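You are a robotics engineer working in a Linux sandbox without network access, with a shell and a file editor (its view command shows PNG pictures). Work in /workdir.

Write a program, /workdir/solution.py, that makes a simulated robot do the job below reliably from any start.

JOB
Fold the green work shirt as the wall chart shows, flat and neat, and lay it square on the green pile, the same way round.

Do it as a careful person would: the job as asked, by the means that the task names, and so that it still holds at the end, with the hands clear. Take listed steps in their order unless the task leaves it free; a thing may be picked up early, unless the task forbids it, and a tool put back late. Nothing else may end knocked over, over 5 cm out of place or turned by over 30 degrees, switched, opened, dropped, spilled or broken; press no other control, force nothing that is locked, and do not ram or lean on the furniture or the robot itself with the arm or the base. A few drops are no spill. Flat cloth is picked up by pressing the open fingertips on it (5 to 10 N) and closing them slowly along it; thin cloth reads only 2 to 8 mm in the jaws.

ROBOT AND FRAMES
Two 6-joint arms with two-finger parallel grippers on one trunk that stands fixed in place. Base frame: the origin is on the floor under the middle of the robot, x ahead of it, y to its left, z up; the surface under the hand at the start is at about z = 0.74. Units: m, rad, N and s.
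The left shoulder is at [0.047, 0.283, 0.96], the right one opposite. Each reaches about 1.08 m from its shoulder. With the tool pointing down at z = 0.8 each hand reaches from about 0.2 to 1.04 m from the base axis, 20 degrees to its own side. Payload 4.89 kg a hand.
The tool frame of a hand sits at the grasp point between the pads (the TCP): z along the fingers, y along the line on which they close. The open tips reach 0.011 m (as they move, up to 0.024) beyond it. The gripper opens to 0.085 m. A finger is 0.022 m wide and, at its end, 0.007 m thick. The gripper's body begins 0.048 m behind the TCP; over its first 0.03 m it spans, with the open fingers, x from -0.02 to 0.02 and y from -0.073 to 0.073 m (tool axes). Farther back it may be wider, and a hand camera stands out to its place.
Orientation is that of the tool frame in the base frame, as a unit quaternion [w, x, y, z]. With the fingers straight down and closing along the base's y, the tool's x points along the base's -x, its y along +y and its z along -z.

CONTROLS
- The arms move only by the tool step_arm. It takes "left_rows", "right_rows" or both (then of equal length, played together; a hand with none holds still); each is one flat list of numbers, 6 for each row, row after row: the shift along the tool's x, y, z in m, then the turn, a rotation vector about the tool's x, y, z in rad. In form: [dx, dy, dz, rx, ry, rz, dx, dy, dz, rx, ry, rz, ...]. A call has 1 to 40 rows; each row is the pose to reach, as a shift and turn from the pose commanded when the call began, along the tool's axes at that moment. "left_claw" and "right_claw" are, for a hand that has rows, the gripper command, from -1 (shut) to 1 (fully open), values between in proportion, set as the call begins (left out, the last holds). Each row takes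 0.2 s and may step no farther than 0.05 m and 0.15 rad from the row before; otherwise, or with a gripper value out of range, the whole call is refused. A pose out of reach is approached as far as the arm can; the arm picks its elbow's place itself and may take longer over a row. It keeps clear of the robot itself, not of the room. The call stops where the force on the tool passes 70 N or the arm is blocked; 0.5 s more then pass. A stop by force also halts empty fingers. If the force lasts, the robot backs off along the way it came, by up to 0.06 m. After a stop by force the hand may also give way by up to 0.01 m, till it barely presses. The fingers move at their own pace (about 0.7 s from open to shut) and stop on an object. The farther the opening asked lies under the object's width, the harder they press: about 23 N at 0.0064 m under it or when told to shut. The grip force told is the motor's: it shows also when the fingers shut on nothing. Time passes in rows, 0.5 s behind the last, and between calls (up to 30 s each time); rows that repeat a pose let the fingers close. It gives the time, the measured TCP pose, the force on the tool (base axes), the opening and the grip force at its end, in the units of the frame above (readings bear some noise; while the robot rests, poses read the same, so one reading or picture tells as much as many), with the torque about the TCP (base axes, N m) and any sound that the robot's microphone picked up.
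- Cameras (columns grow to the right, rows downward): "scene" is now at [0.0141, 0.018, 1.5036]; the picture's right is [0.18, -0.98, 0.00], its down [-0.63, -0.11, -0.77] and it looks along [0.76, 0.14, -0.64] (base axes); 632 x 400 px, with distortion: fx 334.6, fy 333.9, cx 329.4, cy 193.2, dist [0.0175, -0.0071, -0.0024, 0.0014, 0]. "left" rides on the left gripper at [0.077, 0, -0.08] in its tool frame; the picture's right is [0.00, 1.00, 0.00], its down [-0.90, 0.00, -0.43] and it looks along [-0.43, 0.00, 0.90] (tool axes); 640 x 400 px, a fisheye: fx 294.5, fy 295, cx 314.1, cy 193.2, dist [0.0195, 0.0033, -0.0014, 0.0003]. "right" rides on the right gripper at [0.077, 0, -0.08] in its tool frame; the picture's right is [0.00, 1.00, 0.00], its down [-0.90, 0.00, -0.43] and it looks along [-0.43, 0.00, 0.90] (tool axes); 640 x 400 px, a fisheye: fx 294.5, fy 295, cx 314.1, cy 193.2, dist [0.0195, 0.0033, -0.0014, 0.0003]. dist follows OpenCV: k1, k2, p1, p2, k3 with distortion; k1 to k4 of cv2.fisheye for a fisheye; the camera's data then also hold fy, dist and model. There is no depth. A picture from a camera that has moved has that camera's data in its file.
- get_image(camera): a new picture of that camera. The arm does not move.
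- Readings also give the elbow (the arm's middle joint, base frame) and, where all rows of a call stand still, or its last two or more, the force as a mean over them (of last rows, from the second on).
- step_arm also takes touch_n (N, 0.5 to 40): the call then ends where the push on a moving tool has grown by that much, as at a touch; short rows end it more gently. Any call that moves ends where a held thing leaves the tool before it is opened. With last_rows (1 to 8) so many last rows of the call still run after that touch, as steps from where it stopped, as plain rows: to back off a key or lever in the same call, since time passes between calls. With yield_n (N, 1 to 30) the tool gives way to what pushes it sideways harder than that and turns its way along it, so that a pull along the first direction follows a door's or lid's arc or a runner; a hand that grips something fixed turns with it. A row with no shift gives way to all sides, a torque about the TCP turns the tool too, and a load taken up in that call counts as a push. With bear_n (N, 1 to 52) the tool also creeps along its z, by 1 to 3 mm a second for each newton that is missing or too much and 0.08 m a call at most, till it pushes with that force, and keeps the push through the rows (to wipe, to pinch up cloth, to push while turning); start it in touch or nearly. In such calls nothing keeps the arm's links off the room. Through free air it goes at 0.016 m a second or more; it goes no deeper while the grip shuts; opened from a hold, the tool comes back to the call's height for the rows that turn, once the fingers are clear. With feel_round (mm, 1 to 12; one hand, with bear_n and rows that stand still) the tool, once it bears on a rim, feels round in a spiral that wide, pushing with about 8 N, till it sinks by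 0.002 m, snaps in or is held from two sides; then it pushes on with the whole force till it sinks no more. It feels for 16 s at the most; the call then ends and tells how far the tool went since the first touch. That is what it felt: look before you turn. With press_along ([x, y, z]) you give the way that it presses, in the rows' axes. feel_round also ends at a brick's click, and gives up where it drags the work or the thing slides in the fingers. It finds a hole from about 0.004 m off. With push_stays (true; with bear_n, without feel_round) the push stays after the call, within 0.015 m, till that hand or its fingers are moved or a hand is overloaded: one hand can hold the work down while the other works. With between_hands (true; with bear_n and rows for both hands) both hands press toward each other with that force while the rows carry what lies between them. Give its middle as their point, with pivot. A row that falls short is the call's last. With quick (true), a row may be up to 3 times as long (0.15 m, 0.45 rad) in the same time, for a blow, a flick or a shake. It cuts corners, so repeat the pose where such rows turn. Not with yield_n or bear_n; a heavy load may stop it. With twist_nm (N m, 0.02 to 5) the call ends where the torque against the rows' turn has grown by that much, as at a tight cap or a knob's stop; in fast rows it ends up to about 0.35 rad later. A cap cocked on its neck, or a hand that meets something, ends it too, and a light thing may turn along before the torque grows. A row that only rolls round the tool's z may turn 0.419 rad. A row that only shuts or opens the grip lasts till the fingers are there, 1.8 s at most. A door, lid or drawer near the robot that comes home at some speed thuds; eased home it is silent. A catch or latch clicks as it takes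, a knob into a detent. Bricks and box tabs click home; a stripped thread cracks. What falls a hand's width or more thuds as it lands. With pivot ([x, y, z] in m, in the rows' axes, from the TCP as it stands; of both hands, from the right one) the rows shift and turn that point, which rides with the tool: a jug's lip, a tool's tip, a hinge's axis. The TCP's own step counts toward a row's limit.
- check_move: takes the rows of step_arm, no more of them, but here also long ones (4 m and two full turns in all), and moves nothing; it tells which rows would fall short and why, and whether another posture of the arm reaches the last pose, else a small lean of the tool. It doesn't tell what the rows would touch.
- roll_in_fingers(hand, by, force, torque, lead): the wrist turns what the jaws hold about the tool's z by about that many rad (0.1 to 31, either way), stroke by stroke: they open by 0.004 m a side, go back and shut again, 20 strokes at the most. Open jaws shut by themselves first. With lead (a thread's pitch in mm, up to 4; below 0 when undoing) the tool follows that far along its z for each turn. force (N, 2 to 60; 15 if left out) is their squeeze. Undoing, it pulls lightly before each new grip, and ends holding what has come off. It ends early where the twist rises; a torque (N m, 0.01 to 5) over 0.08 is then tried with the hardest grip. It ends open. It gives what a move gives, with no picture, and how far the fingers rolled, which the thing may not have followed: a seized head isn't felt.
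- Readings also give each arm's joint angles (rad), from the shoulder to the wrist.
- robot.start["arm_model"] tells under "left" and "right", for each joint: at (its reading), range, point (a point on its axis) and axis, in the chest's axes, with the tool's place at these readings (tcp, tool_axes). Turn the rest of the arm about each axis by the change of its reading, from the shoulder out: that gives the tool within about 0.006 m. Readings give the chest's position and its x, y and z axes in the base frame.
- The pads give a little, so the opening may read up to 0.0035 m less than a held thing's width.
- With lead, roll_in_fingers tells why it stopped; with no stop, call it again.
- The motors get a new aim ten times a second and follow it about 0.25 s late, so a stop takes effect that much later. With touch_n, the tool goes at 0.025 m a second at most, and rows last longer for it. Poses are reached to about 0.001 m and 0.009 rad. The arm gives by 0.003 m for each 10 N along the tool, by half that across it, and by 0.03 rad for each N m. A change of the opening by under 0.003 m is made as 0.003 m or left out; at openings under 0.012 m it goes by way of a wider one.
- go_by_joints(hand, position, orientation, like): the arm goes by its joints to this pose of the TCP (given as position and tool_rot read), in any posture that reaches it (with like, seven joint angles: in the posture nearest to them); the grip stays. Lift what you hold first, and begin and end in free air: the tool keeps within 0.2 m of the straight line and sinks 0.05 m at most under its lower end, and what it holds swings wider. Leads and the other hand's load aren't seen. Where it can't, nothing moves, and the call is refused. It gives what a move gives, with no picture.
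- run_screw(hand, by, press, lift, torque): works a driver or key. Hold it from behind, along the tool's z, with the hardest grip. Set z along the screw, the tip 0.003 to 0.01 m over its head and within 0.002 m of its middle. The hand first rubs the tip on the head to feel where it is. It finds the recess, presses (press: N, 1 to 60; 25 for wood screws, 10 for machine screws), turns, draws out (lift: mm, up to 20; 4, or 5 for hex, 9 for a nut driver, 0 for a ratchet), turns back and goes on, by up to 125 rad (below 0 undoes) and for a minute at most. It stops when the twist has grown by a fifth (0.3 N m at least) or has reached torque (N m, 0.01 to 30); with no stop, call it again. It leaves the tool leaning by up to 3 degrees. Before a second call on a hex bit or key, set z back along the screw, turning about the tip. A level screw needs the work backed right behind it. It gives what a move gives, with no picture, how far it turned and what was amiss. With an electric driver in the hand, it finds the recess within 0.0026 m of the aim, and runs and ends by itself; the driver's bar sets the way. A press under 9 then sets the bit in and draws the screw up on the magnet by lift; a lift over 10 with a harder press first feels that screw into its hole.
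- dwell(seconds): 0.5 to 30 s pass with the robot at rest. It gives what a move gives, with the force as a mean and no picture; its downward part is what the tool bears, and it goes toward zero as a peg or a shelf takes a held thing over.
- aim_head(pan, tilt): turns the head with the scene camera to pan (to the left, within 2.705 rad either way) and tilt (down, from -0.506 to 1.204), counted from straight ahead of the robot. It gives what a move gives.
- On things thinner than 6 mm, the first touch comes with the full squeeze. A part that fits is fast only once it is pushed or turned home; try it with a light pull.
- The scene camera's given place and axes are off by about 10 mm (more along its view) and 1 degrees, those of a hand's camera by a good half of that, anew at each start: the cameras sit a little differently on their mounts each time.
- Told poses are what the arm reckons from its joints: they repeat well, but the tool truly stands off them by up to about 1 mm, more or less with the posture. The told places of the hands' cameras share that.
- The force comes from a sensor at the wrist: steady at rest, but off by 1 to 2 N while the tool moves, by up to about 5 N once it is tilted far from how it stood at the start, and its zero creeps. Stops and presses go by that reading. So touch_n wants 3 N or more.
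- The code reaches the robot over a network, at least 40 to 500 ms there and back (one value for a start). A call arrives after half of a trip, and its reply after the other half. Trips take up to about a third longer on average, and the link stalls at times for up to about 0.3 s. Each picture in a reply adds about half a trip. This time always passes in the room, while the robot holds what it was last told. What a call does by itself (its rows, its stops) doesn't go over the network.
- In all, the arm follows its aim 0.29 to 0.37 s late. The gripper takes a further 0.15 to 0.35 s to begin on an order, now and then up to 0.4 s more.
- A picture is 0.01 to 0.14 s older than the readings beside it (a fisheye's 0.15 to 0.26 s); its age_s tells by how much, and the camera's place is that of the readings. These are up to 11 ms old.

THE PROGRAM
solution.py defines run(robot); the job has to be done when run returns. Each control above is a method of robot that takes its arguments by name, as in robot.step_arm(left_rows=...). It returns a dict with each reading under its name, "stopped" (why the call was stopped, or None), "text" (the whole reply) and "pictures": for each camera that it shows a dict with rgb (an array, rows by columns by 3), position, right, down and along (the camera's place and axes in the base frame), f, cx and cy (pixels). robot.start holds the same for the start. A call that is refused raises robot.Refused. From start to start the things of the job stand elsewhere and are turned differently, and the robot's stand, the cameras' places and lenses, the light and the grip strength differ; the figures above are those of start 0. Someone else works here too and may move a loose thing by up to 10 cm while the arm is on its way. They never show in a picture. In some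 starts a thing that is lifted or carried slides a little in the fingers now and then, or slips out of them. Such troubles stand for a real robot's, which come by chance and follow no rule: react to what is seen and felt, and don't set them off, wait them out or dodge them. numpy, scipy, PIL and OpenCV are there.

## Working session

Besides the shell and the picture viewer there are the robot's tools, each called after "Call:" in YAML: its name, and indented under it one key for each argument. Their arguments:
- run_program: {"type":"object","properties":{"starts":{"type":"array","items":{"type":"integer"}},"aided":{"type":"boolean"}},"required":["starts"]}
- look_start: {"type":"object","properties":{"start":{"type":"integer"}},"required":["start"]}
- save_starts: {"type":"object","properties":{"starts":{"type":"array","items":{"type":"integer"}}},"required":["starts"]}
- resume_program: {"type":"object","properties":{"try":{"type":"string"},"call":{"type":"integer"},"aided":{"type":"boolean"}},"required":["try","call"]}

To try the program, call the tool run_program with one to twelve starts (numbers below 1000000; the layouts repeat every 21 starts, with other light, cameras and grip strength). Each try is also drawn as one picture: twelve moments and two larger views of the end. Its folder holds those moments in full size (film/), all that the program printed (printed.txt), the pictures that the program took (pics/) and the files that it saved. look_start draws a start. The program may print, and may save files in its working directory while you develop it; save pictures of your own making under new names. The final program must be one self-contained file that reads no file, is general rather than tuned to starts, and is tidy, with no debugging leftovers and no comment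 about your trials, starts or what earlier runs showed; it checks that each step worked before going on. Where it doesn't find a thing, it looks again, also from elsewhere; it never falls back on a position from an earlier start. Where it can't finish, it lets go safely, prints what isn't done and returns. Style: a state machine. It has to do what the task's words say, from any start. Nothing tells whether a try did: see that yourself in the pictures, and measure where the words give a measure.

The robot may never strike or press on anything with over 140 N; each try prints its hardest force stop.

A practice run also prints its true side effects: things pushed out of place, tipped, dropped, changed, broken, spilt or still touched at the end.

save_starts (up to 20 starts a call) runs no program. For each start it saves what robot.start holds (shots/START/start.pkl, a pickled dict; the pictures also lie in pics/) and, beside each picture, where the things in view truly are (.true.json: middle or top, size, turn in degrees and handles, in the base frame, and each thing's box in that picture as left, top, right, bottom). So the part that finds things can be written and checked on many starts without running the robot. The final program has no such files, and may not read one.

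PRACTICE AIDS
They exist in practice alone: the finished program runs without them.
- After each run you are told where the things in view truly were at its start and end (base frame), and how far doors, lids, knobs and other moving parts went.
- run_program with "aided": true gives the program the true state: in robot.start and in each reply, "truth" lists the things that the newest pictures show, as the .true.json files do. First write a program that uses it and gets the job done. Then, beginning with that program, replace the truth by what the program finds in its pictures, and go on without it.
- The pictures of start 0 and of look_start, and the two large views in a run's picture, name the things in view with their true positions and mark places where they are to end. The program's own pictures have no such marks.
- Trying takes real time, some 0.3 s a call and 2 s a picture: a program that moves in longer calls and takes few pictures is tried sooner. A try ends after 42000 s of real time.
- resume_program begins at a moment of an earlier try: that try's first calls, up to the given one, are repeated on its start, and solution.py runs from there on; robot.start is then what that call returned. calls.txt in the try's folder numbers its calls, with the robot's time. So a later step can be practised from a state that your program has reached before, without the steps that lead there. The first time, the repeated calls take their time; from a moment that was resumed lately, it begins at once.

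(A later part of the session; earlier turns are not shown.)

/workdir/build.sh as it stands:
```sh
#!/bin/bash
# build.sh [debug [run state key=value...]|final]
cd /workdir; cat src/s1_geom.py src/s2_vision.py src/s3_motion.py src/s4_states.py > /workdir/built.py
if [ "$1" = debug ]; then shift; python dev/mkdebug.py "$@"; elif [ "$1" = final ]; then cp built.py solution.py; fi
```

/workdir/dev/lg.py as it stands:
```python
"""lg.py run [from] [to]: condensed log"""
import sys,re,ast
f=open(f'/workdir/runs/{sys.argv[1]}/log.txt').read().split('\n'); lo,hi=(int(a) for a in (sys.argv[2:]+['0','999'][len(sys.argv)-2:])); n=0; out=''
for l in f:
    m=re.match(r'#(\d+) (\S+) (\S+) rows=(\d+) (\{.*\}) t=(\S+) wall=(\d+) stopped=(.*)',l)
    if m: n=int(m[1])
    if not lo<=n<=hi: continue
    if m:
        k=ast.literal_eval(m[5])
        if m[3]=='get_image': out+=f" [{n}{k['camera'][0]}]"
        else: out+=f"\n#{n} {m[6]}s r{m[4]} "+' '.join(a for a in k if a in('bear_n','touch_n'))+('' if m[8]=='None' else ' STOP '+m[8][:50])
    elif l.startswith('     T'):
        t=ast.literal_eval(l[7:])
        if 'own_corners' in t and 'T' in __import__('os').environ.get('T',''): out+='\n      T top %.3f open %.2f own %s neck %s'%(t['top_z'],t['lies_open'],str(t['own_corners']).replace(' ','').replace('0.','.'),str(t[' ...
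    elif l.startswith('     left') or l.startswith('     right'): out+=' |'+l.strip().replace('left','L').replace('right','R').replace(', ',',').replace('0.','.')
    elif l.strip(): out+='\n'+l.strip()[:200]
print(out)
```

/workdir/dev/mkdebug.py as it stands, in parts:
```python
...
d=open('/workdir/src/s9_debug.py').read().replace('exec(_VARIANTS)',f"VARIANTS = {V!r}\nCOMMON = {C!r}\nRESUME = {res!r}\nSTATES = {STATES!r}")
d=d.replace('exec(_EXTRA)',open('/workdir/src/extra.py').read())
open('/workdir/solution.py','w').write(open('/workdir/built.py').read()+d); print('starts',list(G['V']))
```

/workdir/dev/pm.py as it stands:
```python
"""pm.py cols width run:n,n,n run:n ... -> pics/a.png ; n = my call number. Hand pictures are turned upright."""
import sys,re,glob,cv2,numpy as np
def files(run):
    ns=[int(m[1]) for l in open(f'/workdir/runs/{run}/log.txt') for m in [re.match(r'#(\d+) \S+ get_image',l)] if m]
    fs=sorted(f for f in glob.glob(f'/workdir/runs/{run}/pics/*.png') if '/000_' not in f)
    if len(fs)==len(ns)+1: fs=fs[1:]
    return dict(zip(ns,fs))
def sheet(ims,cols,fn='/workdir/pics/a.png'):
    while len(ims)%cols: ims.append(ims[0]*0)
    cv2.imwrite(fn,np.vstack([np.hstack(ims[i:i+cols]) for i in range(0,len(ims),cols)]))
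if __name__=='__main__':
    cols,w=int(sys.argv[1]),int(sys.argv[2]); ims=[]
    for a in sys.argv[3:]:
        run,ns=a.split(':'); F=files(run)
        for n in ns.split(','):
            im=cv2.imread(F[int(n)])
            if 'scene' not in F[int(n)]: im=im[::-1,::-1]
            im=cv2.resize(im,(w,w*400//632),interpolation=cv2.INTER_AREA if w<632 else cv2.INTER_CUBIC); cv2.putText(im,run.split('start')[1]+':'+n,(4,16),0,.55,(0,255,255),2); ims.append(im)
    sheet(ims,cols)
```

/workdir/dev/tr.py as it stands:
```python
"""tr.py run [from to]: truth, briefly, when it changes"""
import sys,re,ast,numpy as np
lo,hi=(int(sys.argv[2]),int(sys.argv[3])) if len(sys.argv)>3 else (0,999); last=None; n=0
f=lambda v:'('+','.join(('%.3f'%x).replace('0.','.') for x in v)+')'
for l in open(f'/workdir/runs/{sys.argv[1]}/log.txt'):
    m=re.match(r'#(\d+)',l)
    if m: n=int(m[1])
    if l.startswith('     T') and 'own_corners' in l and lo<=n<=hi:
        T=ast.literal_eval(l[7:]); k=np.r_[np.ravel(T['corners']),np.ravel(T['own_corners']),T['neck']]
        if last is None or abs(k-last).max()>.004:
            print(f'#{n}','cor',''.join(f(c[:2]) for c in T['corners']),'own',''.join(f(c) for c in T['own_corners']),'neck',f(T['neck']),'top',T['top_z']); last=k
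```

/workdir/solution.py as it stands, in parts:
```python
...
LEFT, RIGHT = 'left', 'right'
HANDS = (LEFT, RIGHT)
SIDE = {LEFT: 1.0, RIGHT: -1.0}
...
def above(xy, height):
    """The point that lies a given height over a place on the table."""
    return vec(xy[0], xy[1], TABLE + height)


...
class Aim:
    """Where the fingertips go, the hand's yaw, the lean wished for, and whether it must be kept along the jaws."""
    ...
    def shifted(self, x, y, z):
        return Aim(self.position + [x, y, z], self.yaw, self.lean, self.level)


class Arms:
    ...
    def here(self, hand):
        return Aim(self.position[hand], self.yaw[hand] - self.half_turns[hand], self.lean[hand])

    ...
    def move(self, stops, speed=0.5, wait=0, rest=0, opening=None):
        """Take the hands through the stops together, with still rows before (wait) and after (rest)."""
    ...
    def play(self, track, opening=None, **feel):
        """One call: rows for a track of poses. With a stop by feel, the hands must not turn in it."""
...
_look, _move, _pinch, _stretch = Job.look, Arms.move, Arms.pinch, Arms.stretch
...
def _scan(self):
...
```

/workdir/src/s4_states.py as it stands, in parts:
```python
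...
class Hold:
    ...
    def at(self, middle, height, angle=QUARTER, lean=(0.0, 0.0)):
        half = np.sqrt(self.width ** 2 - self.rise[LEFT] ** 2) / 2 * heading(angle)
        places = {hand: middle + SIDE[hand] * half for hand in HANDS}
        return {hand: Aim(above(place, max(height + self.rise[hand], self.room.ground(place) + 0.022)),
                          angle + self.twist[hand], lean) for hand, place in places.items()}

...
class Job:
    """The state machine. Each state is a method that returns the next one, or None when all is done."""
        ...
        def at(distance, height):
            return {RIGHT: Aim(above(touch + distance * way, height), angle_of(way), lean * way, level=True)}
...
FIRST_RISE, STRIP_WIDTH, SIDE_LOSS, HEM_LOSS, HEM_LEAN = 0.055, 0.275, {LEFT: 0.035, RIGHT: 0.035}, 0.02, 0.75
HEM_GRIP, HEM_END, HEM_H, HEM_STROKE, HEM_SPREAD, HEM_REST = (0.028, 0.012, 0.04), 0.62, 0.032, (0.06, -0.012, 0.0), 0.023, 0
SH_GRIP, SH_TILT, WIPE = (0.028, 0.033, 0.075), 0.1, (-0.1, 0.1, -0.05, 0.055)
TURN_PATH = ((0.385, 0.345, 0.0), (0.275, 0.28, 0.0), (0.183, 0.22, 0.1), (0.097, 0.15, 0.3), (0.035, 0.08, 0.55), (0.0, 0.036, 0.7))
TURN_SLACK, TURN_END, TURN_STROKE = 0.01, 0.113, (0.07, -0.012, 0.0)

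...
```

View /workdir/runs/014_start17/film.png

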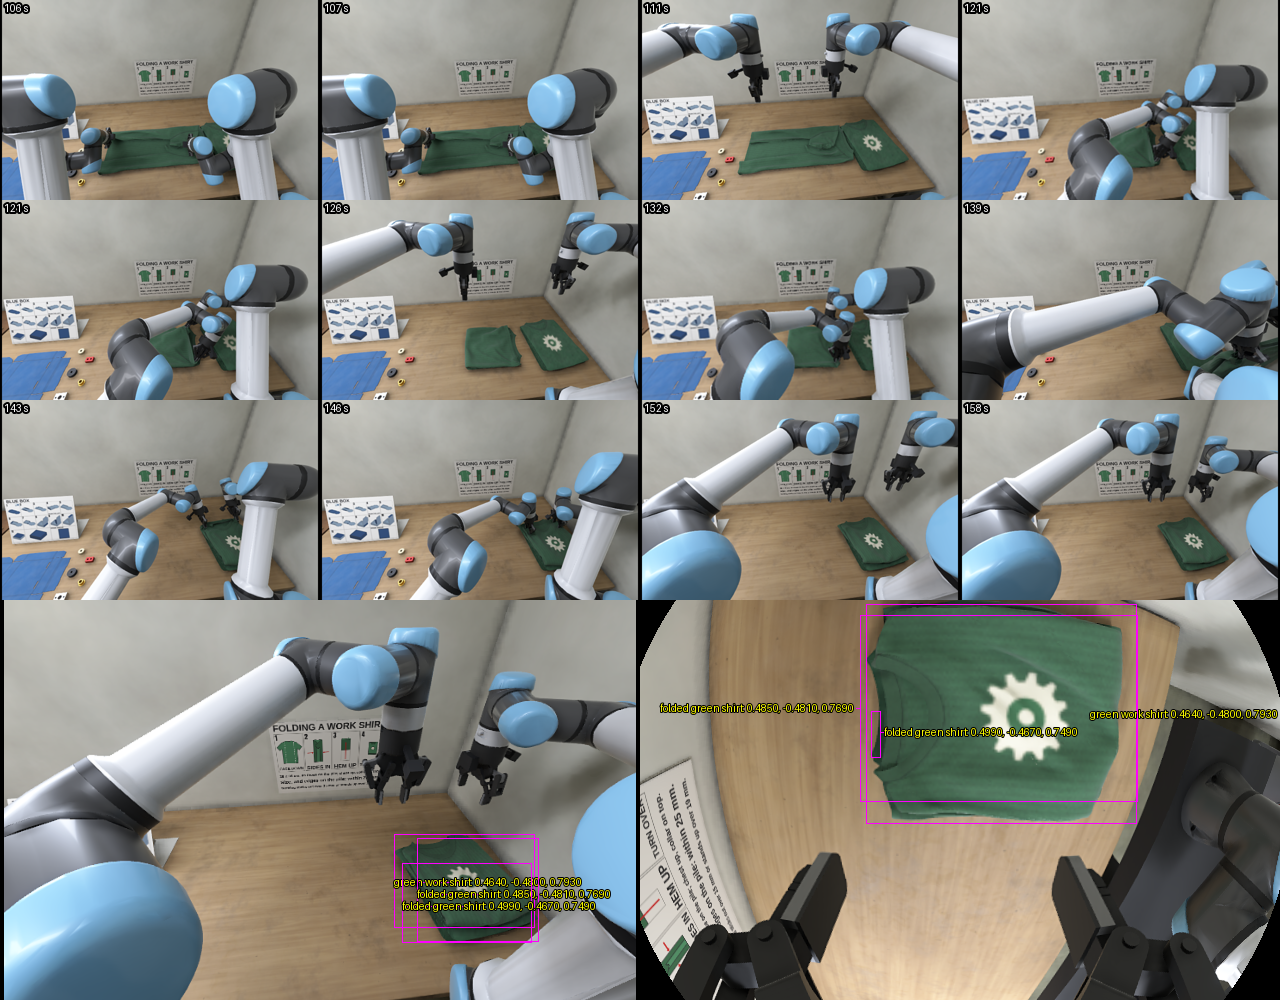

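```bash
cd /workdir/dev && python hm.py 013_start17,014_start17,015_start17 "dict(cols=2,z=2)" && python tr.py 014_start17 | tail -30
```

```text
013_start17 [85, 87, 89] top 0.058 mean z 0.018 pct 5/50/95/99 [0.006 0.026 0.058 0.08 ] conf 0.56
014_start17 [87, 89, 91] top 0.046 mean z 0.014 pct 5/50/95/99 [0.008 0.022 0.04  0.042] conf 0.5
015_start17 [89, 91, 93] top 0.048 mean z 0.014 pct 5/50/95/99 [0.008 0.024 0.036 0.041] conf 0.53
#59 cor (.365,.331)(.373,-.331)(.637,-.329)(.645,.320) own (.424,.338,.749)(.584,.319,.761)(.484,-.218,.769)(.557,-.195,.745) neck (.496,-.332,.756) top 0.789
#60 cor (.365,.331)(.373,-.331)(.637,-.329)(.646,.320) own (.424,.338,.749)(.560,.316,.761)(.475,-.212,.771)(.548,-.197,.745) neck (.496,-.332,.756) top 0.789
#64 cor (.352,.322)(.373,-.331)(.637,-.329)(.648,.319) own (.423,.338,.750)(.560,.316,.760)(.475,-.212,.771)(.548,-.197,.745) neck (.496,-.332,.756) top 0.789
#65 cor (.360,.332)(.372,-.321)(.637,-.322)(.638,.321) own (.409,.338,.766)(.567,.328,.759)(.477,-.202,.771)(.549,-.188,.745) neck (.495,-.329,.748) top 0.785
#66 cor (.356,.065)(.351,-.235)(.626,-.249)(.632,.069) own (.405,-.210,.783)(.583,-.239,.771)(.467,-.130,.764)(.541,-.113,.745) neck (.482,-.256,.742) top 0.791
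#68 cor (.344,-.242)(.627,-.249)(.632,.069)(.356,.065) own (.400,-.249,.754)(.579,-.238,.746)(.466,-.129,.765)(.541,-.113,.745) neck (.482,-.256,.742) top 0.783
#72 cor (.350,-.242)(.625,-.249)(.632,.069)(.356,.065) own (.399,-.249,.754)(.578,-.239,.745)(.466,-.130,.765)(.541,-.113,.745) neck (.482,-.256,.742) top 0.783
#74 cor (.347,-.237)(.634,-.232)(.639,.051)(.369,.061) own (.401,-.236,.760)(.579,-.245,.756)(.464,-.145,.763)(.542,-.127,.745) neck (.480,-.254,.752) top 0.784
#75 cor (.177,-.361)(.218,-.656)(.297,-.625)(.268,-.391) own (.186,-.410,1.134)(.215,-.603,1.114)(.227,-.482,.980)(.218,-.558,.965) neck (.195,-.506,1.131) top 1.145
#77 cor (.317,-.359)(.339,-.626)(.620,-.603)(.575,-.303) own (.574,-.360,.829)(.602,-.550,.811)(.455,-.454,.784)(.455,-.521,.789) neck (.585,-.454,.828) top 0.846
#79 cor (.317,-.359)(.339,-.626)(.650,-.594)(.609,-.302) own (.618,-.367,.792)(.621,-.543,.794)(.455,-.454,.784)(.454,-.521,.789) neck (.618,-.453,.786) top 0.826
#81 cor (.329,-.357)(.349,-.624)(.652,-.594)(.611,-.300) own (.625,-.369,.786)(.627,-.543,.794)(.457,-.454,.784)(.461,-.521,.789) neck (.630,-.453,.787) top 0.825
```

View /workdir/pics/a.png

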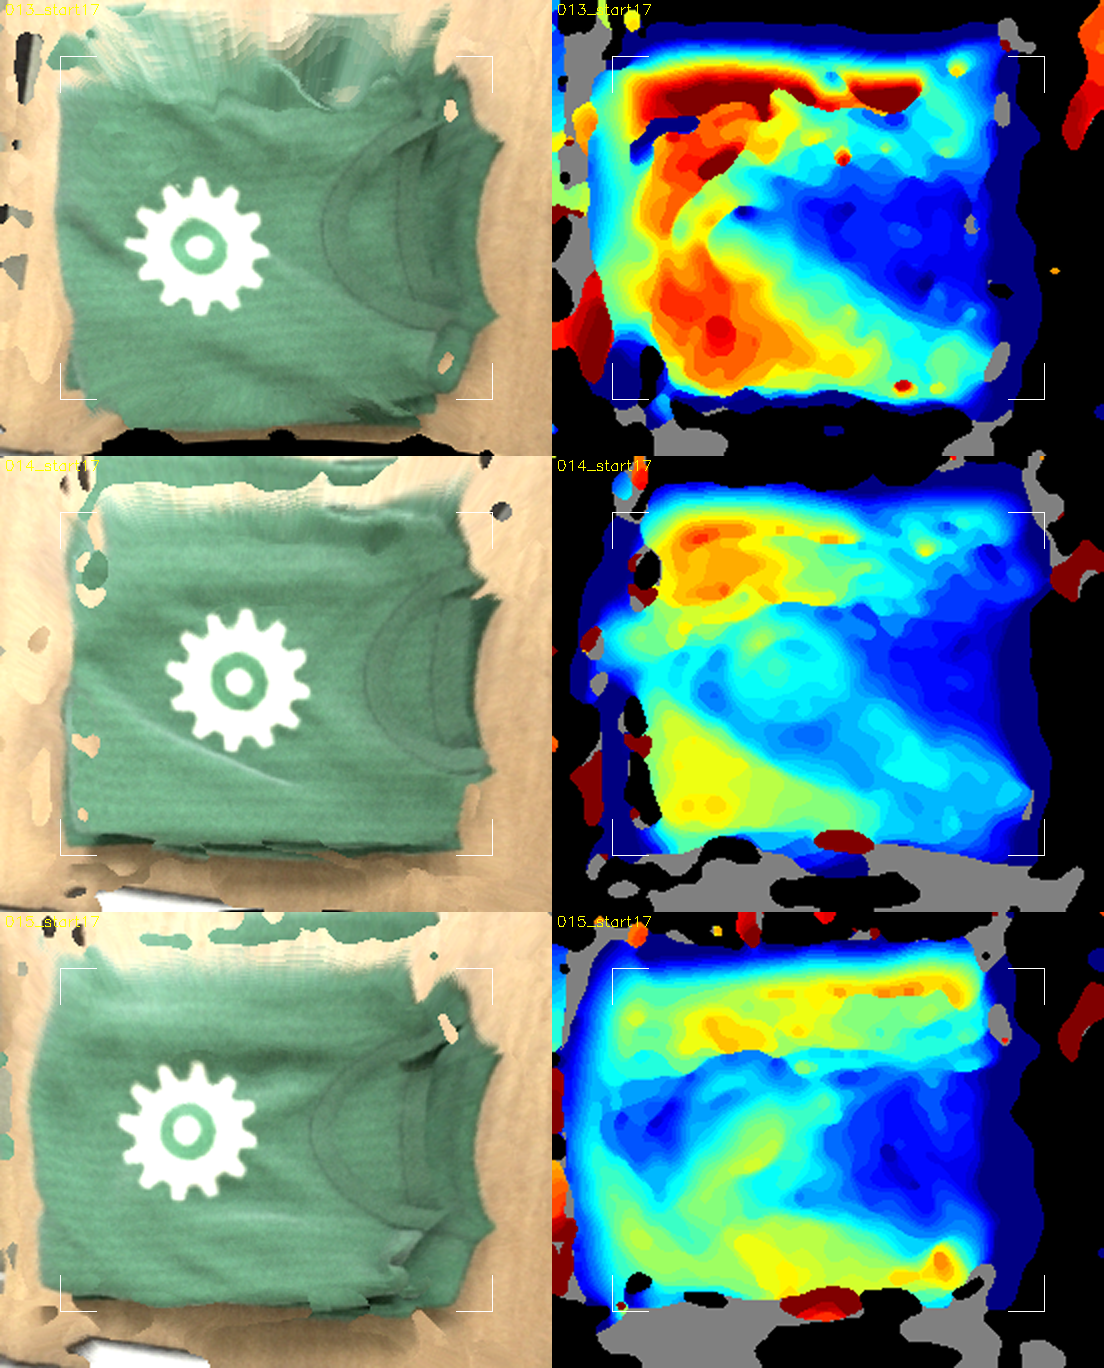

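```bash
cd /workdir && python - <<'E'
import re
s=open('src/s4_states.py').read()
s=s.replace("(0.028, 0.012, 0.04), 0.62, 0.032","(0.028, 0.012, 0.04), 0.625, 0.032").replace("SH_GRIP, SH_TILT, WIPE = (0.028, 0.033, 0.075)","SH_GRIP, SH_TILT, WIPE = (0.028, 0.027, 0.062)")
s=s.replace("TURN_SLACK, TURN_END, TURN_STROKE = 0.01, 0.113,","TURN_SLACK, TURN_END, TURN_STROKE = 0.01, 0.118,")
open('src/s4_states.py','w').write(s)
open('src/extra.py','w').write('''
def _pat(self, along, lateral, force, opening=0.045, shift=(0.0, 0.0), twist=0.0):
    arms, pile = self.arms, self.room.pile
    stops = [{hand: Aim(above(pile.at(along, lateral * SIDE[hand]), pile.gear.height + height), pile.angle + twist * SIDE[hand], level=True)
              for hand in HANDS} for height in (0.075, 0.018)]
    arms.move(stops[:1], 0.4, opening=opening)
    arms.move(stops[1:], 0.2, opening=opening)
    shares = (0, 0, 0, 0) if not any(shift) else (0, 0, 0, 0.25, 0.5, 0.75, 1, 1)
    arms.play({hand: [(arms.position[hand] + share * np.r_[shift[0] * pile.along + SIDE[hand] * shift[1] * pile.across, 0], arms.yaw[hand], arms.lean[hand])
                      for share in shares] for hand in HANDS}, bear_n=force)
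    arms.move([{hand: arms.here(hand).shifted(0, 0, 0.07) for hand in HANDS}], 0.3)
def _sc(self):
    _look(self, {LEFT: self.room.pile.middle + [-0.05, 0.3], RIGHT: self.room.pile.middle}); _scan(self)
def smooth_chest(self):
    _sc(self)
    _pat(self, -0.135, 0.1, 8.0)
    _pat(self, -0.09, 0.1, 8.0)
    _sc(self)
    _pat(self, -0.135, 0.1, 25.0)
    _pat(self, -0.09, 0.1, 25.0)
    _sc(self)
    _pat(self, -0.11, 0.1, 3.0, shift=(-0.04, 0.0))
    return self.check
Job.smooth_chest = smooth_chest
''')
E
cat dev/mkdebug.py; ./build.sh debug 008_start17 fold_hem_up "SEE=()" && python -c "import ast;ast.parse(open('/workdir/solution.py').read())"
```

```text
"""mkdebug.py [run state[:k] key=value ...]: debug build; with a run, one that resumes at the k-th entry of a state."""
import pickle,sys,ast,os
G={}; exec(open('/workdir/src/variants.py').read(),G)
V={round(pickle.load(open(f'/workdir/shots/{n%21}/start.pkl','rb'))['left_position'][0],4):v for n,v in G['V'].items()}
assert len(V)==len(G['V'])
res=None; C=G['COMMON']
if len(sys.argv)>2:
    name,_,k=sys.argv[2].partition(':')
    res=[r for r in (eval(l) for l in open(f'/workdir/runs/{sys.argv[1]}/states.txt')) if r[1]==name][int(k or 0)]
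    print('resume',sys.argv[1],'call',res[0])
    for a in sys.argv[3:]:
        k,v=a.split('=',1)
        try: C[k]=eval(v,{})
        except Exception: C[k]=v
STATES='survey take_heap take_any take_packet take_tail pinch_tail lay_diagonal take_collar hand_over take_hem lay_half_folded take_second_corner hang_by_hem swap_hands take_shoulder lay_face_down smooth_first_side fold_second_side fold_hem_up measure_packet make_room fetch_pile turn_over smooth_chest check return_pile clear_up'.split()+G.get('MORE',[])
d=open('/workdir/src/s9_debug.py').read().replace('exec(_VARIANTS)',f"VARIANTS = {V!r}\nCOMMON = {C!r}\nRESUME = {res!r}\nSTATES = {STATES!r}")
d=d.replace('exec(_EXTRA)',open('/workdir/src/extra.py').read())
open('/workdir/solution.py','w').write(open('/workdir/built.py').read()+d); print('starts',list(G['V']))
resume 008_start17 call 59
starts [18, 5, 17, 19, 0, 9]
```

Call:
resume_program:
  try: "008_start17"
  call: 59
  aided: true

```text
start 17: the program ran to its end; ended at 212 s after 78 calls; force stops 0; side effects: none; picture: runs/016_start17/film.png
truly, at the start (base frame, m): green work shirt middle [0.573, 0.043, 0.781], its own corners (two of the hem, then the upper outer ends) [[0.431, 0.058, 0.742], [0.57, 0.061, 0.741], [0.505, -0.05, 0.743], [0.489, 0.106, 0.741]], the middle of its top edge [0.712, 0.063, 0.749], 13% lying open; red clamp middle [0.45, 0.405, 0.749], turned -90.0 degrees; nylon wheel middle [0.51, 0.475, 0.75], turned -90.0 degrees; brass bushing middle [0.33, 0.405, 0.75], turned -90.0 degrees; black pulley middle [0.385, 0.475, 0.749], turned -90.0 degrees; folded green shirt middle [0.484, -0.481, 0.769], turned -82.0 degrees
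truly, at the end (base frame, m): green work shirt middle [0.434, -0.495, 0.791], its own corners (two of the hem, then the upper outer ends) [[0.596, -0.379, 0.788], [0.613, -0.57, 0.787], [0.457, -0.516, 0.784], [0.412, -0.509, 0.784]], the middle of its top edge [0.596, -0.471, 0.786], 29% lying open; folded green shirt middle [0.484, -0.481, 0.769], turned -82.0 degrees; folded green shirt middle [0.499, -0.467, 0.749], turned -85.0 degrees
truly, parts that move: blue box inner wall turns from 90 (shut) to 0 (open) degrees: -0 at the start, -0 to -0 on the way, -0 at the end; blue box wall top turns from 90 (shut) to 0 (open) degrees: -0 at the start, -0 to -0 on the way, -0 at the end; blue box front wall turns from 90 (shut) to 0 (open) degrees: -0 at the start, -0 to -0 on the way, -0 at the end; blue box left front ear turns from 90 (shut) to 0 (open) degrees: -0 at the start, -0 to -0 on the way, -0 at the end; blue box right front ear turns from 90 (shut) to 0 (open) degrees: -0 at the start, -0 to -0 on the way, -0 at the end; blue box left side turns from 90 (shut) to 0 (open) degrees: 0 at the start, 0 to 0 on the way, 0 at the end; blue box right side turns from 90 (shut) to 0 (open) degrees: 0 at the start, 0 to 0 on the way, 0 at the end
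The shirt lies folded on the pile.
```

```bash
cd /workdir/dev && python hm.py 016_start17 "dict(cols=2,z=1.7)" && python tr.py 016_start17 | tail -30
```

```text
016_start17 [83, 85, 87] top 0.052 mean z 0.015 pct 5/50/95/99 [0.008 0.024 0.042 0.053] conf 0.51
016_start17 [100, 102, 104] top 0.039 mean z 0.013 pct 5/50/95/99 [0.006 0.022 0.032 0.038] conf 0.52
016_start17 [119, 121, 123] top 0.039 mean z 0.012 pct 5/50/95/99 [0.005 0.02  0.029 0.035] conf 0.52
016_start17 [133, 135, 137] top 0.036 mean z 0.012 pct 5/50/95/99 [0.006 0.02  0.03  0.035] conf 0.55
#59 cor (.365,.331)(.373,-.331)(.637,-.329)(.645,.320) own (.424,.338,.749)(.584,.319,.761)(.484,-.218,.769)(.557,-.195,.745) neck (.496,-.332,.756) top 0.789
#60 cor (.365,.331)(.373,-.331)(.637,-.329)(.646,.320) own (.424,.338,.749)(.560,.316,.761)(.476,-.212,.771)(.548,-.198,.745) neck (.496,-.332,.756) top 0.789
#64 cor (.352,.323)(.373,-.331)(.637,-.329)(.648,.319) own (.422,.338,.749)(.560,.315,.760)(.476,-.212,.771)(.548,-.198,.745) neck (.496,-.332,.756) top 0.789
#65 cor (.362,.334)(.372,-.322)(.637,-.323)(.636,.321) own (.424,.345,.759)(.579,.323,.758)(.477,-.202,.771)(.549,-.189,.746) neck (.495,-.330,.749) top 0.785
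#66 cor (.356,.080)(.351,-.237)(.624,-.250)(.632,.081) own (.408,-.191,.789)(.572,-.217,.781)(.464,-.131,.765)(.538,-.114,.745) neck (.480,-.257,.742) top 0.789
#68 cor (.347,-.238)(.624,-.250)(.632,.082)(.356,.081) own (.394,-.227,.746)(.573,-.223,.751)(.462,-.130,.765)(.538,-.114,.745) neck (.480,-.257,.742) top 0.782
#72 cor (.346,-.237)(.624,-.250)(.632,.082)(.356,.081) own (.393,-.226,.752)(.572,-.224,.750)(.462,-.130,.764)(.538,-.114,.745) neck (.480,-.257,.742) top 0.781
#74 cor (.334,-.227)(.637,-.232)(.632,.064)(.354,.065) own (.391,-.234,.758)(.572,-.232,.763)(.459,-.148,.763)(.537,-.132,.745) neck (.481,-.247,.765) top 0.782
#75 cor (.190,-.377)(.236,-.671)(.315,-.629)(.213,-.370) own (.205,-.426,1.130)(.237,-.617,1.107)(.240,-.537,.953)(.255,-.520,.928) neck (.213,-.521,1.129) top 1.151
#77 cor (.293,-.379)(.346,-.648)(.630,-.612)(.581,-.314) own (.592,-.373,.822)(.620,-.562,.801)(.463,-.514,.784)(.421,-.504,.784) neck (.599,-.466,.825) top 0.844
#79 cor (.293,-.379)(.344,-.648)(.636,-.615)(.596,-.312) own (.606,-.382,.789)(.624,-.559,.787)(.463,-.514,.784)(.420,-.504,.784) neck (.624,-.464,.781) top 0.831
#89 cor (.294,-.379)(.345,-.648)(.636,-.615)(.595,-.311) own (.605,-.382,.788)(.624,-.559,.787)(.463,-.514,.784)(.420,-.504,.784) neck (.624,-.464,.781) top 0.816
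#90 cor (.294,-.379)(.341,-.645)(.636,-.615)(.595,-.312) own (.605,-.382,.788)(.624,-.559,.787)(.463,-.514,.784)(.420,-.504,.784) neck (.624,-.464,.781) top 0.815
#91 cor (.289,-.379)(.342,-.648)(.636,-.615)(.595,-.311) own (.605,-.382,.788)(.624,-.559,.787)(.463,-.514,.784)(.420,-.504,.784) neck (.624,-.464,.781) top 0.823
#106 cor (.293,-.377)(.344,-.648)(.636,-.615)(.594,-.311) own (.604,-.381,.788)(.624,-.560,.787)(.463,-.514,.784)(.420,-.504,.784) neck (.623,-.463,.781) top 0.812
#107 cor (.292,-.377)(.340,-.645)(.636,-.615)(.594,-.311) own (.604,-.381,.787)(.624,-.559,.787)(.463,-.514,.784)(.420,-.504,.784) neck (.622,-.464,.781) top 0.811
#108 cor (.288,-.378)(.341,-.648)(.636,-.615)(.594,-.311) own (.604,-.381,.788)(.624,-.559,.787)(.463,-.514,.784)(.420,-.504,.784) neck (.623,-.463,.781) top 0.817
#126 cor (.275,-.379)(.315,-.649)(.623,-.625)(.585,-.308) own (.595,-.379,.788)(.613,-.571,.788)(.457,-.516,.784)(.412,-.510,.784) neck (.595,-.471,.786) top 0.815
```

View /workdir/pics/a.png

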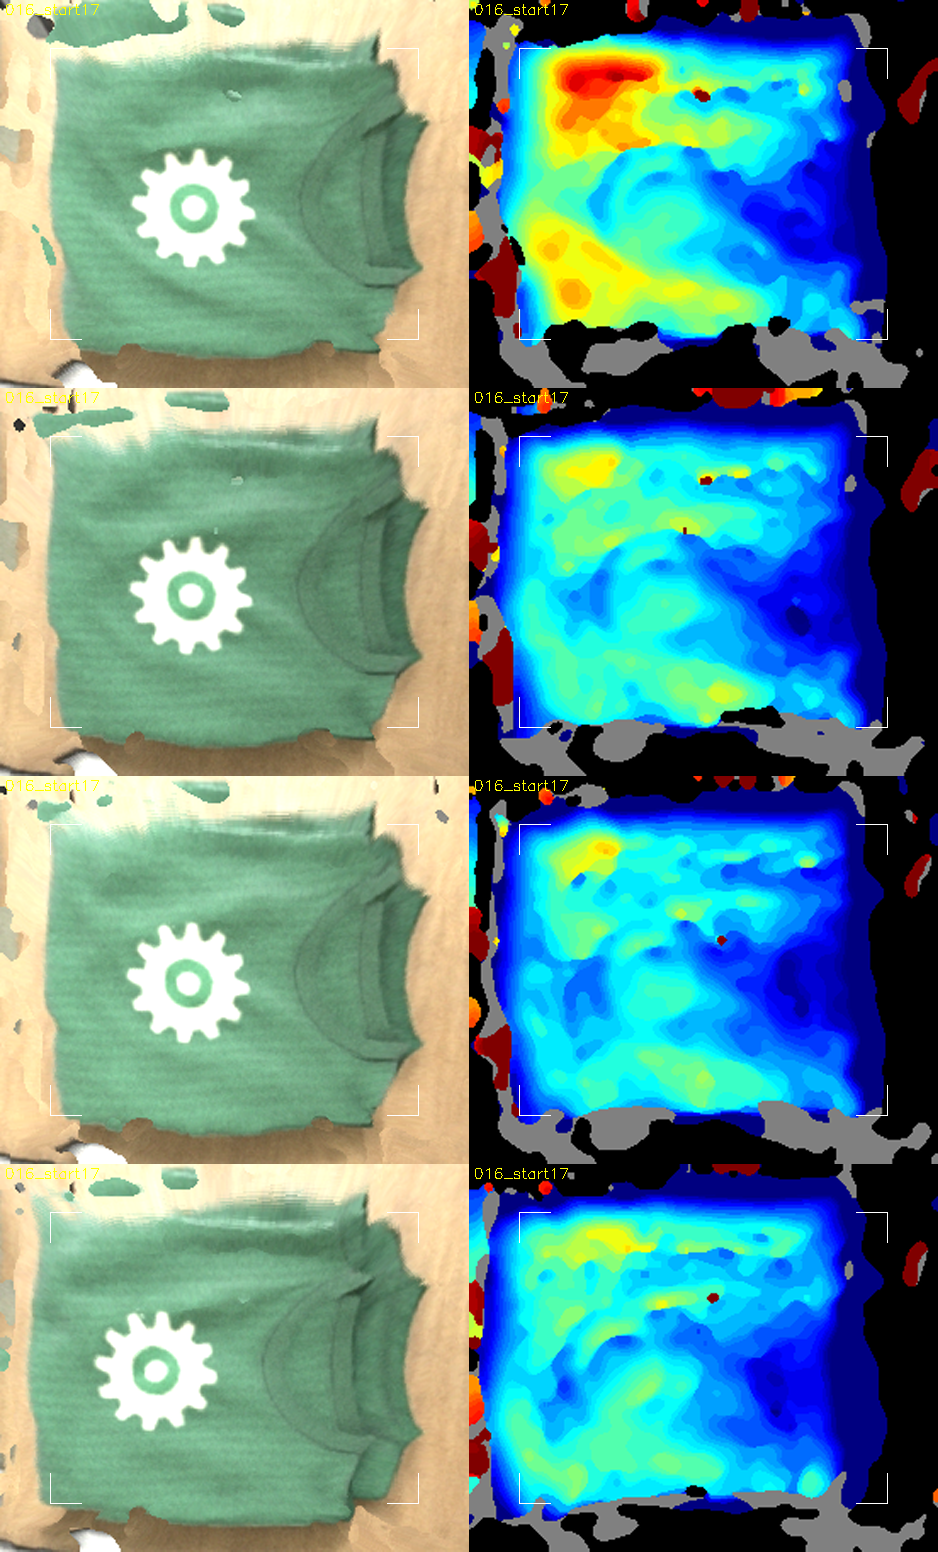

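```bash
cd /workdir/dev && cat stage.py && for s in 0 5 9 17 18 19; do echo == $s; python tr.py 008_start$s | head -0; grep -A3 "===== fold_second_side\|===== fold_hem_up" ../runs/008_start$s/log.txt | grep -c .; done; python stage.py 008 fold_hem_up 0,5,17,18,19,9 "dict(cols=2)"
```

```text
"""stage.py batch state [starts] -> pics/a.png: merged top views at the look of a state, with truth."""
import sys,pickle,os; from rv import *
def get(run):
    return Run(run)
def merged(R,ns,mid,hx,hy,k=700,h=.005,gain=1.):
    px,py=int(2*hx*k),int(2*hy*k)
    g=np.stack(np.meshgrid(mid[0]+(px/2-np.arange(px))/k,mid[1]+(py/2-np.arange(py))/k,indexing='ij'),-1).astype('f4')
    best=np.full((px,py),-9.);out=np.zeros((px,py,3),'u1')
    for n in ns:
        v=R.view(n); u,w=v.pixels(np.dstack([g,np.full((px,py),TABLE+h,'f4')]))
        wood=np.exp(v.wood[2]); im=np.clip(cv2.remap(v.picture['rgb'],u,w,cv2.INTER_CUBIC)*(gain*175/wood),0,255).astype('u1')[...,::-1]
        d=np.linalg.norm(np.dstack([g-v.place[:2],np.full((px,py),v.place[2]-TABLE)]),axis=2)
        fing=cv2.remap(grown((v.kinds==UNSEEN)|(v.kinds==THING)&(np.arange(400)[:,None]>215),3).astype('u1'),u,w,cv2.INTER_NEAREST)
        sc=np.where((u>2)&(u<637)&(w>2)&(w<397),-d-2*fing,-8)
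        m=sc>best; out[m]=im[m]; best[m]=sc[m]
    class T: pass
    t=T(); t.im=np.ascontiguousarray(out); t.p=lambda q:(int(round(py/2-(q[1]-mid[1])*k)),int(round(px/2-(q[0]-mid[0])*k)))
    t.dot=lambda q,c=(0,0,255),r=2:cv2.circle(t.im,t.p(q),r,c,-1)
    t.line=lambda a,b,c=(0,255,255):cv2.line(t.im,t.p(a),t.p(b),c,1)
    t.text=lambda s,y=16:cv2.putText(t.im,s,(4,y),0,.5,(0,255,255),1)
    def grip(pos,yaw,op=.045):
        for s in(-1,1): m=vec(*pos[:2])+s*left_of(heading(yaw))*op/2; t.line(m-.011*heading(yaw),m+.011*heading(yaw))
    t.grip=grip
    return t
def looks(R,state,which=0):
    """hand pictures of the which-th visit to a state, taken after the hands were raised"""
    ns=[n for n in sorted(R.state) if R.state[n]==state]; visits=[]
    log=open(f'/workdir/runs/{R.run}/log.txt').read().split('\n'); cur=None; out=[]; n=0; moved=False
    for l in log:
        if l.startswith('====='):
            cur=[] if l.split()[1]==state else None; moved=False
            if cur is not None: out.append(cur)
        m=re.match(r'#(\d+) \S+ (\S+) rows=\d+ (\{.*\})',l)
        if m and cur is not None:
            if m[2]=='step_arm': moved=True
            elif moved and 'scene' not in m[3]: cur.append(int(m[1]))
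    return out[which] if len(out)>which else []
if __name__=='__main__':
    b,state=sys.argv[1:3]; starts=sys.argv[3].split(',') if len(sys.argv)>3 and sys.argv[3]!='all' else sorted((d.split('start')[1] for d in glob.glob(f'/workdir/runs/{b}_*')),key=int)
    o=dict(k=700,cols=3,hx=.3,hy=.4,h=.005,which=0); o.update(eval(sys.argv[4]) if len(sys.argv)>4 else {})
    ims=[]
    for s in starts:
        R=Run(f'{b}_start{s}'); ns=looks(R,state,o['which'])
        if not ns: continue
        T=R.T[ns[-1]]; P=np.array(T['own_corners']+[T['neck']])[:,:2]; mid=(P.min(0)+P.max(0))/2
        if state=='square_up': mid=R.room.pile.middle
        t=merged(R,ns,mid,o['hx'],o['hy'],o['k'],o['h'])
        for q in P: t.dot(q)
        for n,p in R.pinch.items():
            if R.state.get(n)==state and n>ns[0] and n<ns[-1]+3:
                for pos,yaw in p.values(): t.grip(pos,yaw)
        t.text(f"{s} top {T['top_z']-.74:.3f}"); ims.append(t.im)
        print(s,ns,'own',np.round(np.array(T['own_corners'])-[0,0,.74],3).tolist(),'neck',T['neck'])
    sheet(ims,o['cols'])
== 0
9
== 5
9
== 9
0
== 17
9
== 18
9
== 19
9
0 [62, 63] own [[0.506, 0.383, 0.012], [0.642, 0.37, 0.017], [0.519, -0.153, 0.029], [0.579, -0.17, 0.005]] neck [0.537, -0.271, 0.764]
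5 [62, 63] own [[0.46, 0.343, 0.01], [0.589, 0.342, 0.023], [0.467, -0.185, 0.032], [0.531, -0.201, 0.015]] neck [0.509, -0.309, 0.781]
17 [61, 62] own [[0.424, 0.338, 0.009], [0.56, 0.316, 0.021], [0.476, -0.212, 0.031], [0.547, -0.198, 0.005]] neck [0.496, -0.332, 0.756]
18 [60, 61] own [[0.505, 0.381, 0.012], [0.639, 0.373, 0.016], [0.494, -0.141, 0.019], [0.561, -0.157, 0.021]] neck [0.544, -0.274, 0.781]
19 [60, 61] own [[0.457, 0.288, 0.004], [0.625, 0.278, 0.018], [0.518, -0.24, 0.031], [0.577, -0.254, 0.007]] neck [0.539, -0.373, 0.742]
```

View /workdir/pics/a.png

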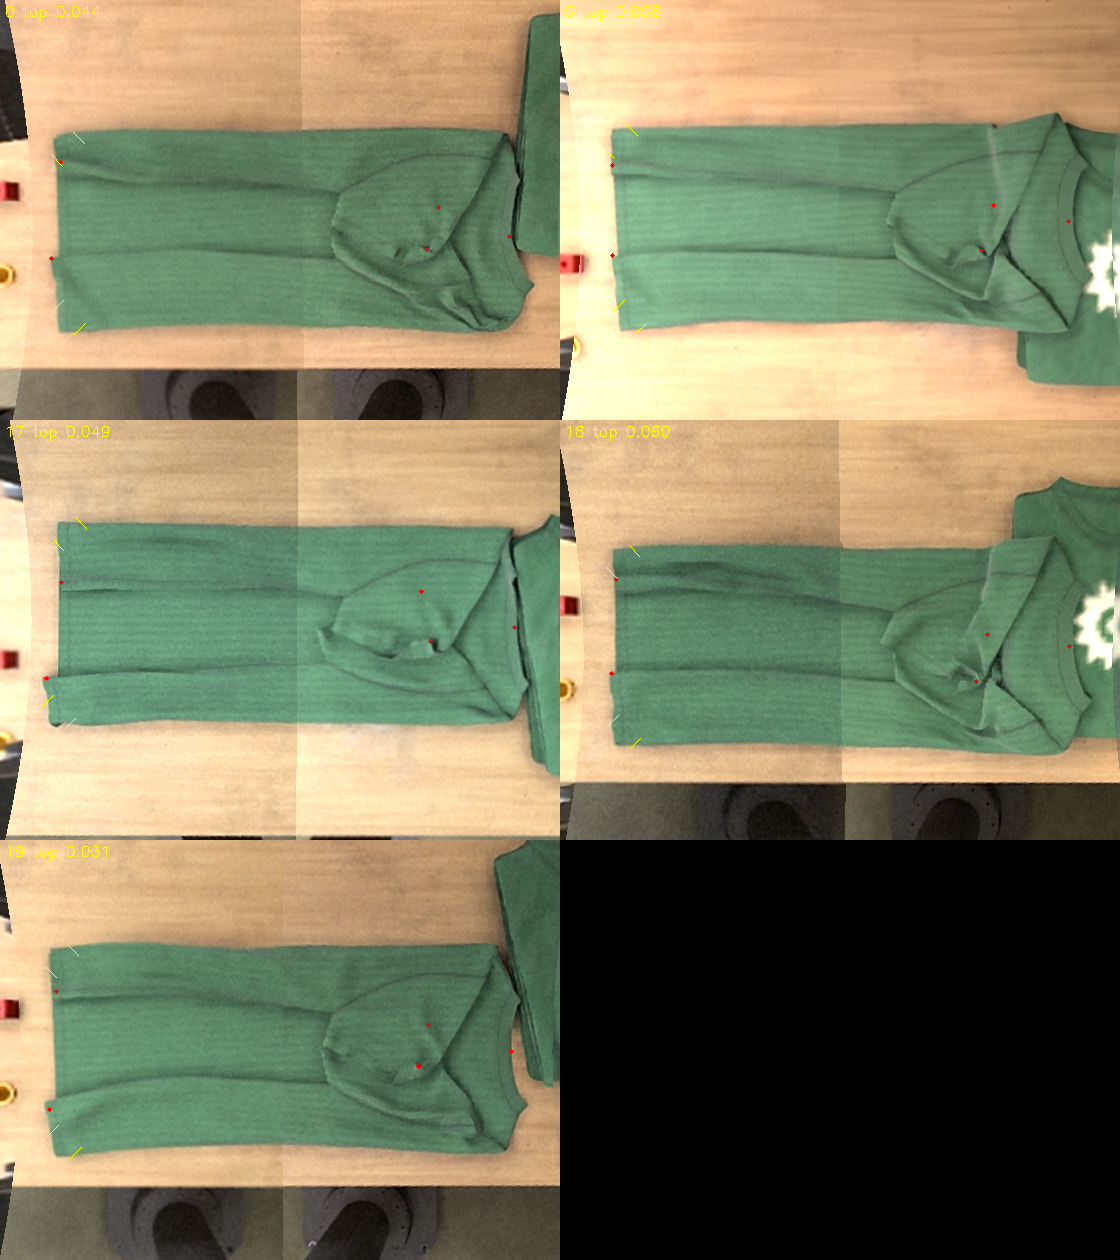

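```bash
cd /workdir/dev && python lg.py 016_start17 72 92 | cut -c1-170; for r in 010 011 012 013 014 015 016; do echo $r; grep -A2 "turn_over step_arm.*-1.0.*bear_n\|turn_over step_arm.*bear_n.*-1.0" ../runs/${r}_start17/log.txt | grep "left \|right " | cut -c1-100; grep -A2 "turn_over step_arm rows=[0-9][0-9] {.*-1.0" ../runs/${r}_start17/log.txt | grep "left \|right " | head -2| cut -c1-100; done
```

```text
#72 127.5s r9  |L [.3632,-.2267,.7654] F [-.6,-.2,2.9] w .0628 |R [.609,-.2365,.7653] F [-1.4,-1.2,4.1] w .0624
#73 128.5s r1 bear_n |L [.3632,-.2268,.7649] F [-.7,-.2,4.0] w .0628 |R [.6091,-.2366,.7651] F [-1.1,-1.6,4.4] w .0624
#74 130.9s r1 bear_n |L [.3663,-.2273,.7739] F [.7,.7,8.4] w .0068 |R [.6111,-.2372,.7711] F [-1.4,.1,7.2] w .0072
#75 137.1s r27  |L [.1987,-.3845,1.1331] F [1.4,-1.3,-1.7] w .0052 |R [.2446,-.6352,1.1318] F [-1.7,2.2,-1.4] w .0064 [76s]
#77 141.2s r15  |L [.5875,-.3312,.8293] F [-.6,-.9,.1] w .0052 |R [.629,-.5868,.8266] F [-3.0,.2,-.3] w .0068 [78s]
===== smooth_chest 141.2
#79 145.5s r14  |L [.4342,-.183,1.1841] F [.2,.4,-.7] w .0452 |R [.484,-.4842,1.1826] F [-.3,-1.1,-.6] w .0448 [80l] [81r]
#82 148.2s r8  |R [.4204,-.4716,1.0931] F [.0,-.3,.2] w .0848
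scan [83r]
#84 149.6s r3  |R [.4882,-.522,1.0924] F [-.5,-.4,.2] w .0848
scan [85r]
#86 151.1s r3  |R [.539,-.454,1.0935] F [-.6,-.5,.0] w .0848
scan [87r]
#88 153.3s r6  |L [.345,-.4025,.8666] F [-.2,-.1,.4] w .0452 |R [.364,-.601,.8693] F [-.6,-.8,-.3] w .0448
#89 154.5s r2  |L [.3454,-.4025,.8134] F [-1.1,.0,7.9] w .0456 |R [.3647,-.6015,.8139] F [-.4,-.6,3.3] w .0448
#90 156.1s r4 bear_n |L [.345,-.4027,.8129] F [-.5,-.5,8.6] w .046 |R [.3645,-.6014,.8114] F [-.5,-1.0,4.5] w .0448
#91 157.3s r2  |L [.344,-.397,.8764] F [.4,-.3,-.6] w .0452 |R [.3653,-.5996,.8794] F [-.8,-.6,-1.3] w .0448
#92 158.4s r2  |L [.385,-.3949,.8641] F [-.6,-.4,-.5] w .0452 |R [.4065,-.5948,.8686] F [-1.0,-.6,-.2] w .0448
010
     left [0.413, -0.2617, 0.7677] F [0.6, 0.9, 8.1] w 0.0024
     right [0.6476, -0.2715, 0.7693] F [-0.8, 1.3, 8.8] w 0.0044
     left [0.2823, -0.3802, 1.1042] F [1.5, -0.4, -0.3] w 0.0024
     right [0.2937, -0.6209, 1.1081] F [-0.4, 1.1, -1.1] w 0.004
011
     left [0.3722, -0.244, 0.7703] F [0.0, 0.1, 7.1] w 0.0072
     right [0.6158, -0.2566, 0.7678] F [0.0, 0.1, 6.7] w 0.0068
     left [0.2813, -0.3748, 1.1051] F [1.3, -1.5, -0.4] w 0.0048
     right [0.3185, -0.6246, 1.1075] F [-0.6, 0.7, -0.7] w 0.0048
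012
     left [0.3784, -0.2268, 0.7716] F [-0.6, -1.3, 6.9] w 0.008
     right [0.6193, -0.2337, 0.7714] F [-1.1, 1.1, 7.6] w 0.0072
     left [0.2971, -0.3682, 1.1061] F [1.9, -1.9, -1.5] w 0.0064
     right [0.3325, -0.6286, 1.1092] F [-0.6, 1.8, -0.7] w 0.006
013
     left [0.3774, -0.2362, 0.77] F [0.8, 0.1, 7.8] w 0.0052
     right [0.6175, -0.2406, 0.7717] F [-2.6, 0.9, 9.0] w 0.0076
     left [0.2965, -0.371, 1.102] F [1.8, -1.8, -0.5] w 0.0044
     right [0.3318, -0.6276, 1.1062] F [-0.8, 1.7, -0.6] w 0.0056
014
     left [0.3785, -0.2281, 0.7717] F [0.3, -1.0, 8.5] w 0.01
     right [0.6215, -0.2319, 0.7698] F [0.1, -1.2, 6.8] w 0.0076
     left [0.1918, -0.3837, 1.1335] F [1.5, -1.6, -1.4] w 0.0068
     right [0.2376, -0.6319, 1.1293] F [-2.0, 2.7, -1.2] w 0.0068
015
     left [0.3752, -0.2214, 0.7736] F [-1.0, 0.9, 8.2] w 0.0104
     right [0.6093, -0.2314, 0.7722] F [-1.9, -1.1, 8.0] w 0.0076
     left [0.1954, -0.391, 1.1326] F [1.6, -2.7, -1.2] w 0.008
     right [0.2421, -0.6286, 1.1305] F [-2.3, 3.2, -1.9] w 0.006
016
     left [0.3663, -0.2273, 0.7739] F [0.7, 0.7, 8.4] w 0.0068
     right [0.6111, -0.2372, 0.7711] F [-1.4, 0.1, 7.2] w 0.0072
     left [0.1987, -0.3845, 1.1331] F [1.4, -1.3, -1.7] w 0.0052
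     right [0.2446, -0.6352, 1.1318] F [-1.7, 2.2, -1.4] w 0.0064
```

```bash
cd /workdir/dev && python lg.py 013_start17 72 80 | cut -c1-170; python pm.py 2 632 016_start17:76,78 013_start17:76,78
```

```text
#72 128.0s r9  |L [.376,-.2357,.7667] F [-.4,.1,4.2] w .0528 |R [.6159,-.2405,.7667] F [-2.3,-1.0,4.9] w .0524
#73 130.2s r1 bear_n |L [.3774,-.2362,.77] F [.8,.1,7.8] w .0052 |R [.6175,-.2406,.7717] F [-2.6,.9,9.0] w .0076
#74 135.8s r24  |L [.2965,-.371,1.102] F [1.8,-1.8,-.5] w .0044 |R [.3318,-.6276,1.1062] F [-.8,1.7,-.6] w .0056 [75s]
#76 138.9s r11  |L [.5753,-.3365,.8314] F [.0,-2.0,-.4] w .0044 |R [.6156,-.5838,.8294] F [-2.4,.9,-1.6] w .0056 [77s]
===== smooth_collar 138.9
#78 143.2s r14  |L [.4341,-.1821,1.184] F [.7,-.3,-.7] w .0444 |R [.5269,-.4764,.8851] F [.1,-.8,.3] w .0448
#79 146.0s r10  |R [.68,-.4545,.8255] F [-.9,-1.0,.0] w .0848
===== check 146.0
#80 149.6s r11  |L [.4331,-.1838,1.1828] F [-.4,-.4,-.5] w .0444 |R [.4835,-.4827,1.1834] F [.0,-.8,-.2] w .0448Traceback (most recent call last):
  File "/workdir/dev/pm.py", line 16, in <module>
    im=cv2.imread(F[int(n)])
                  ~^^^^^^^^
KeyError: 76
```

```bash
cd /workdir/dev && python pm.py 2 632 016_start17:76,78 013_start17:75,77
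```

```text
(no output)
```

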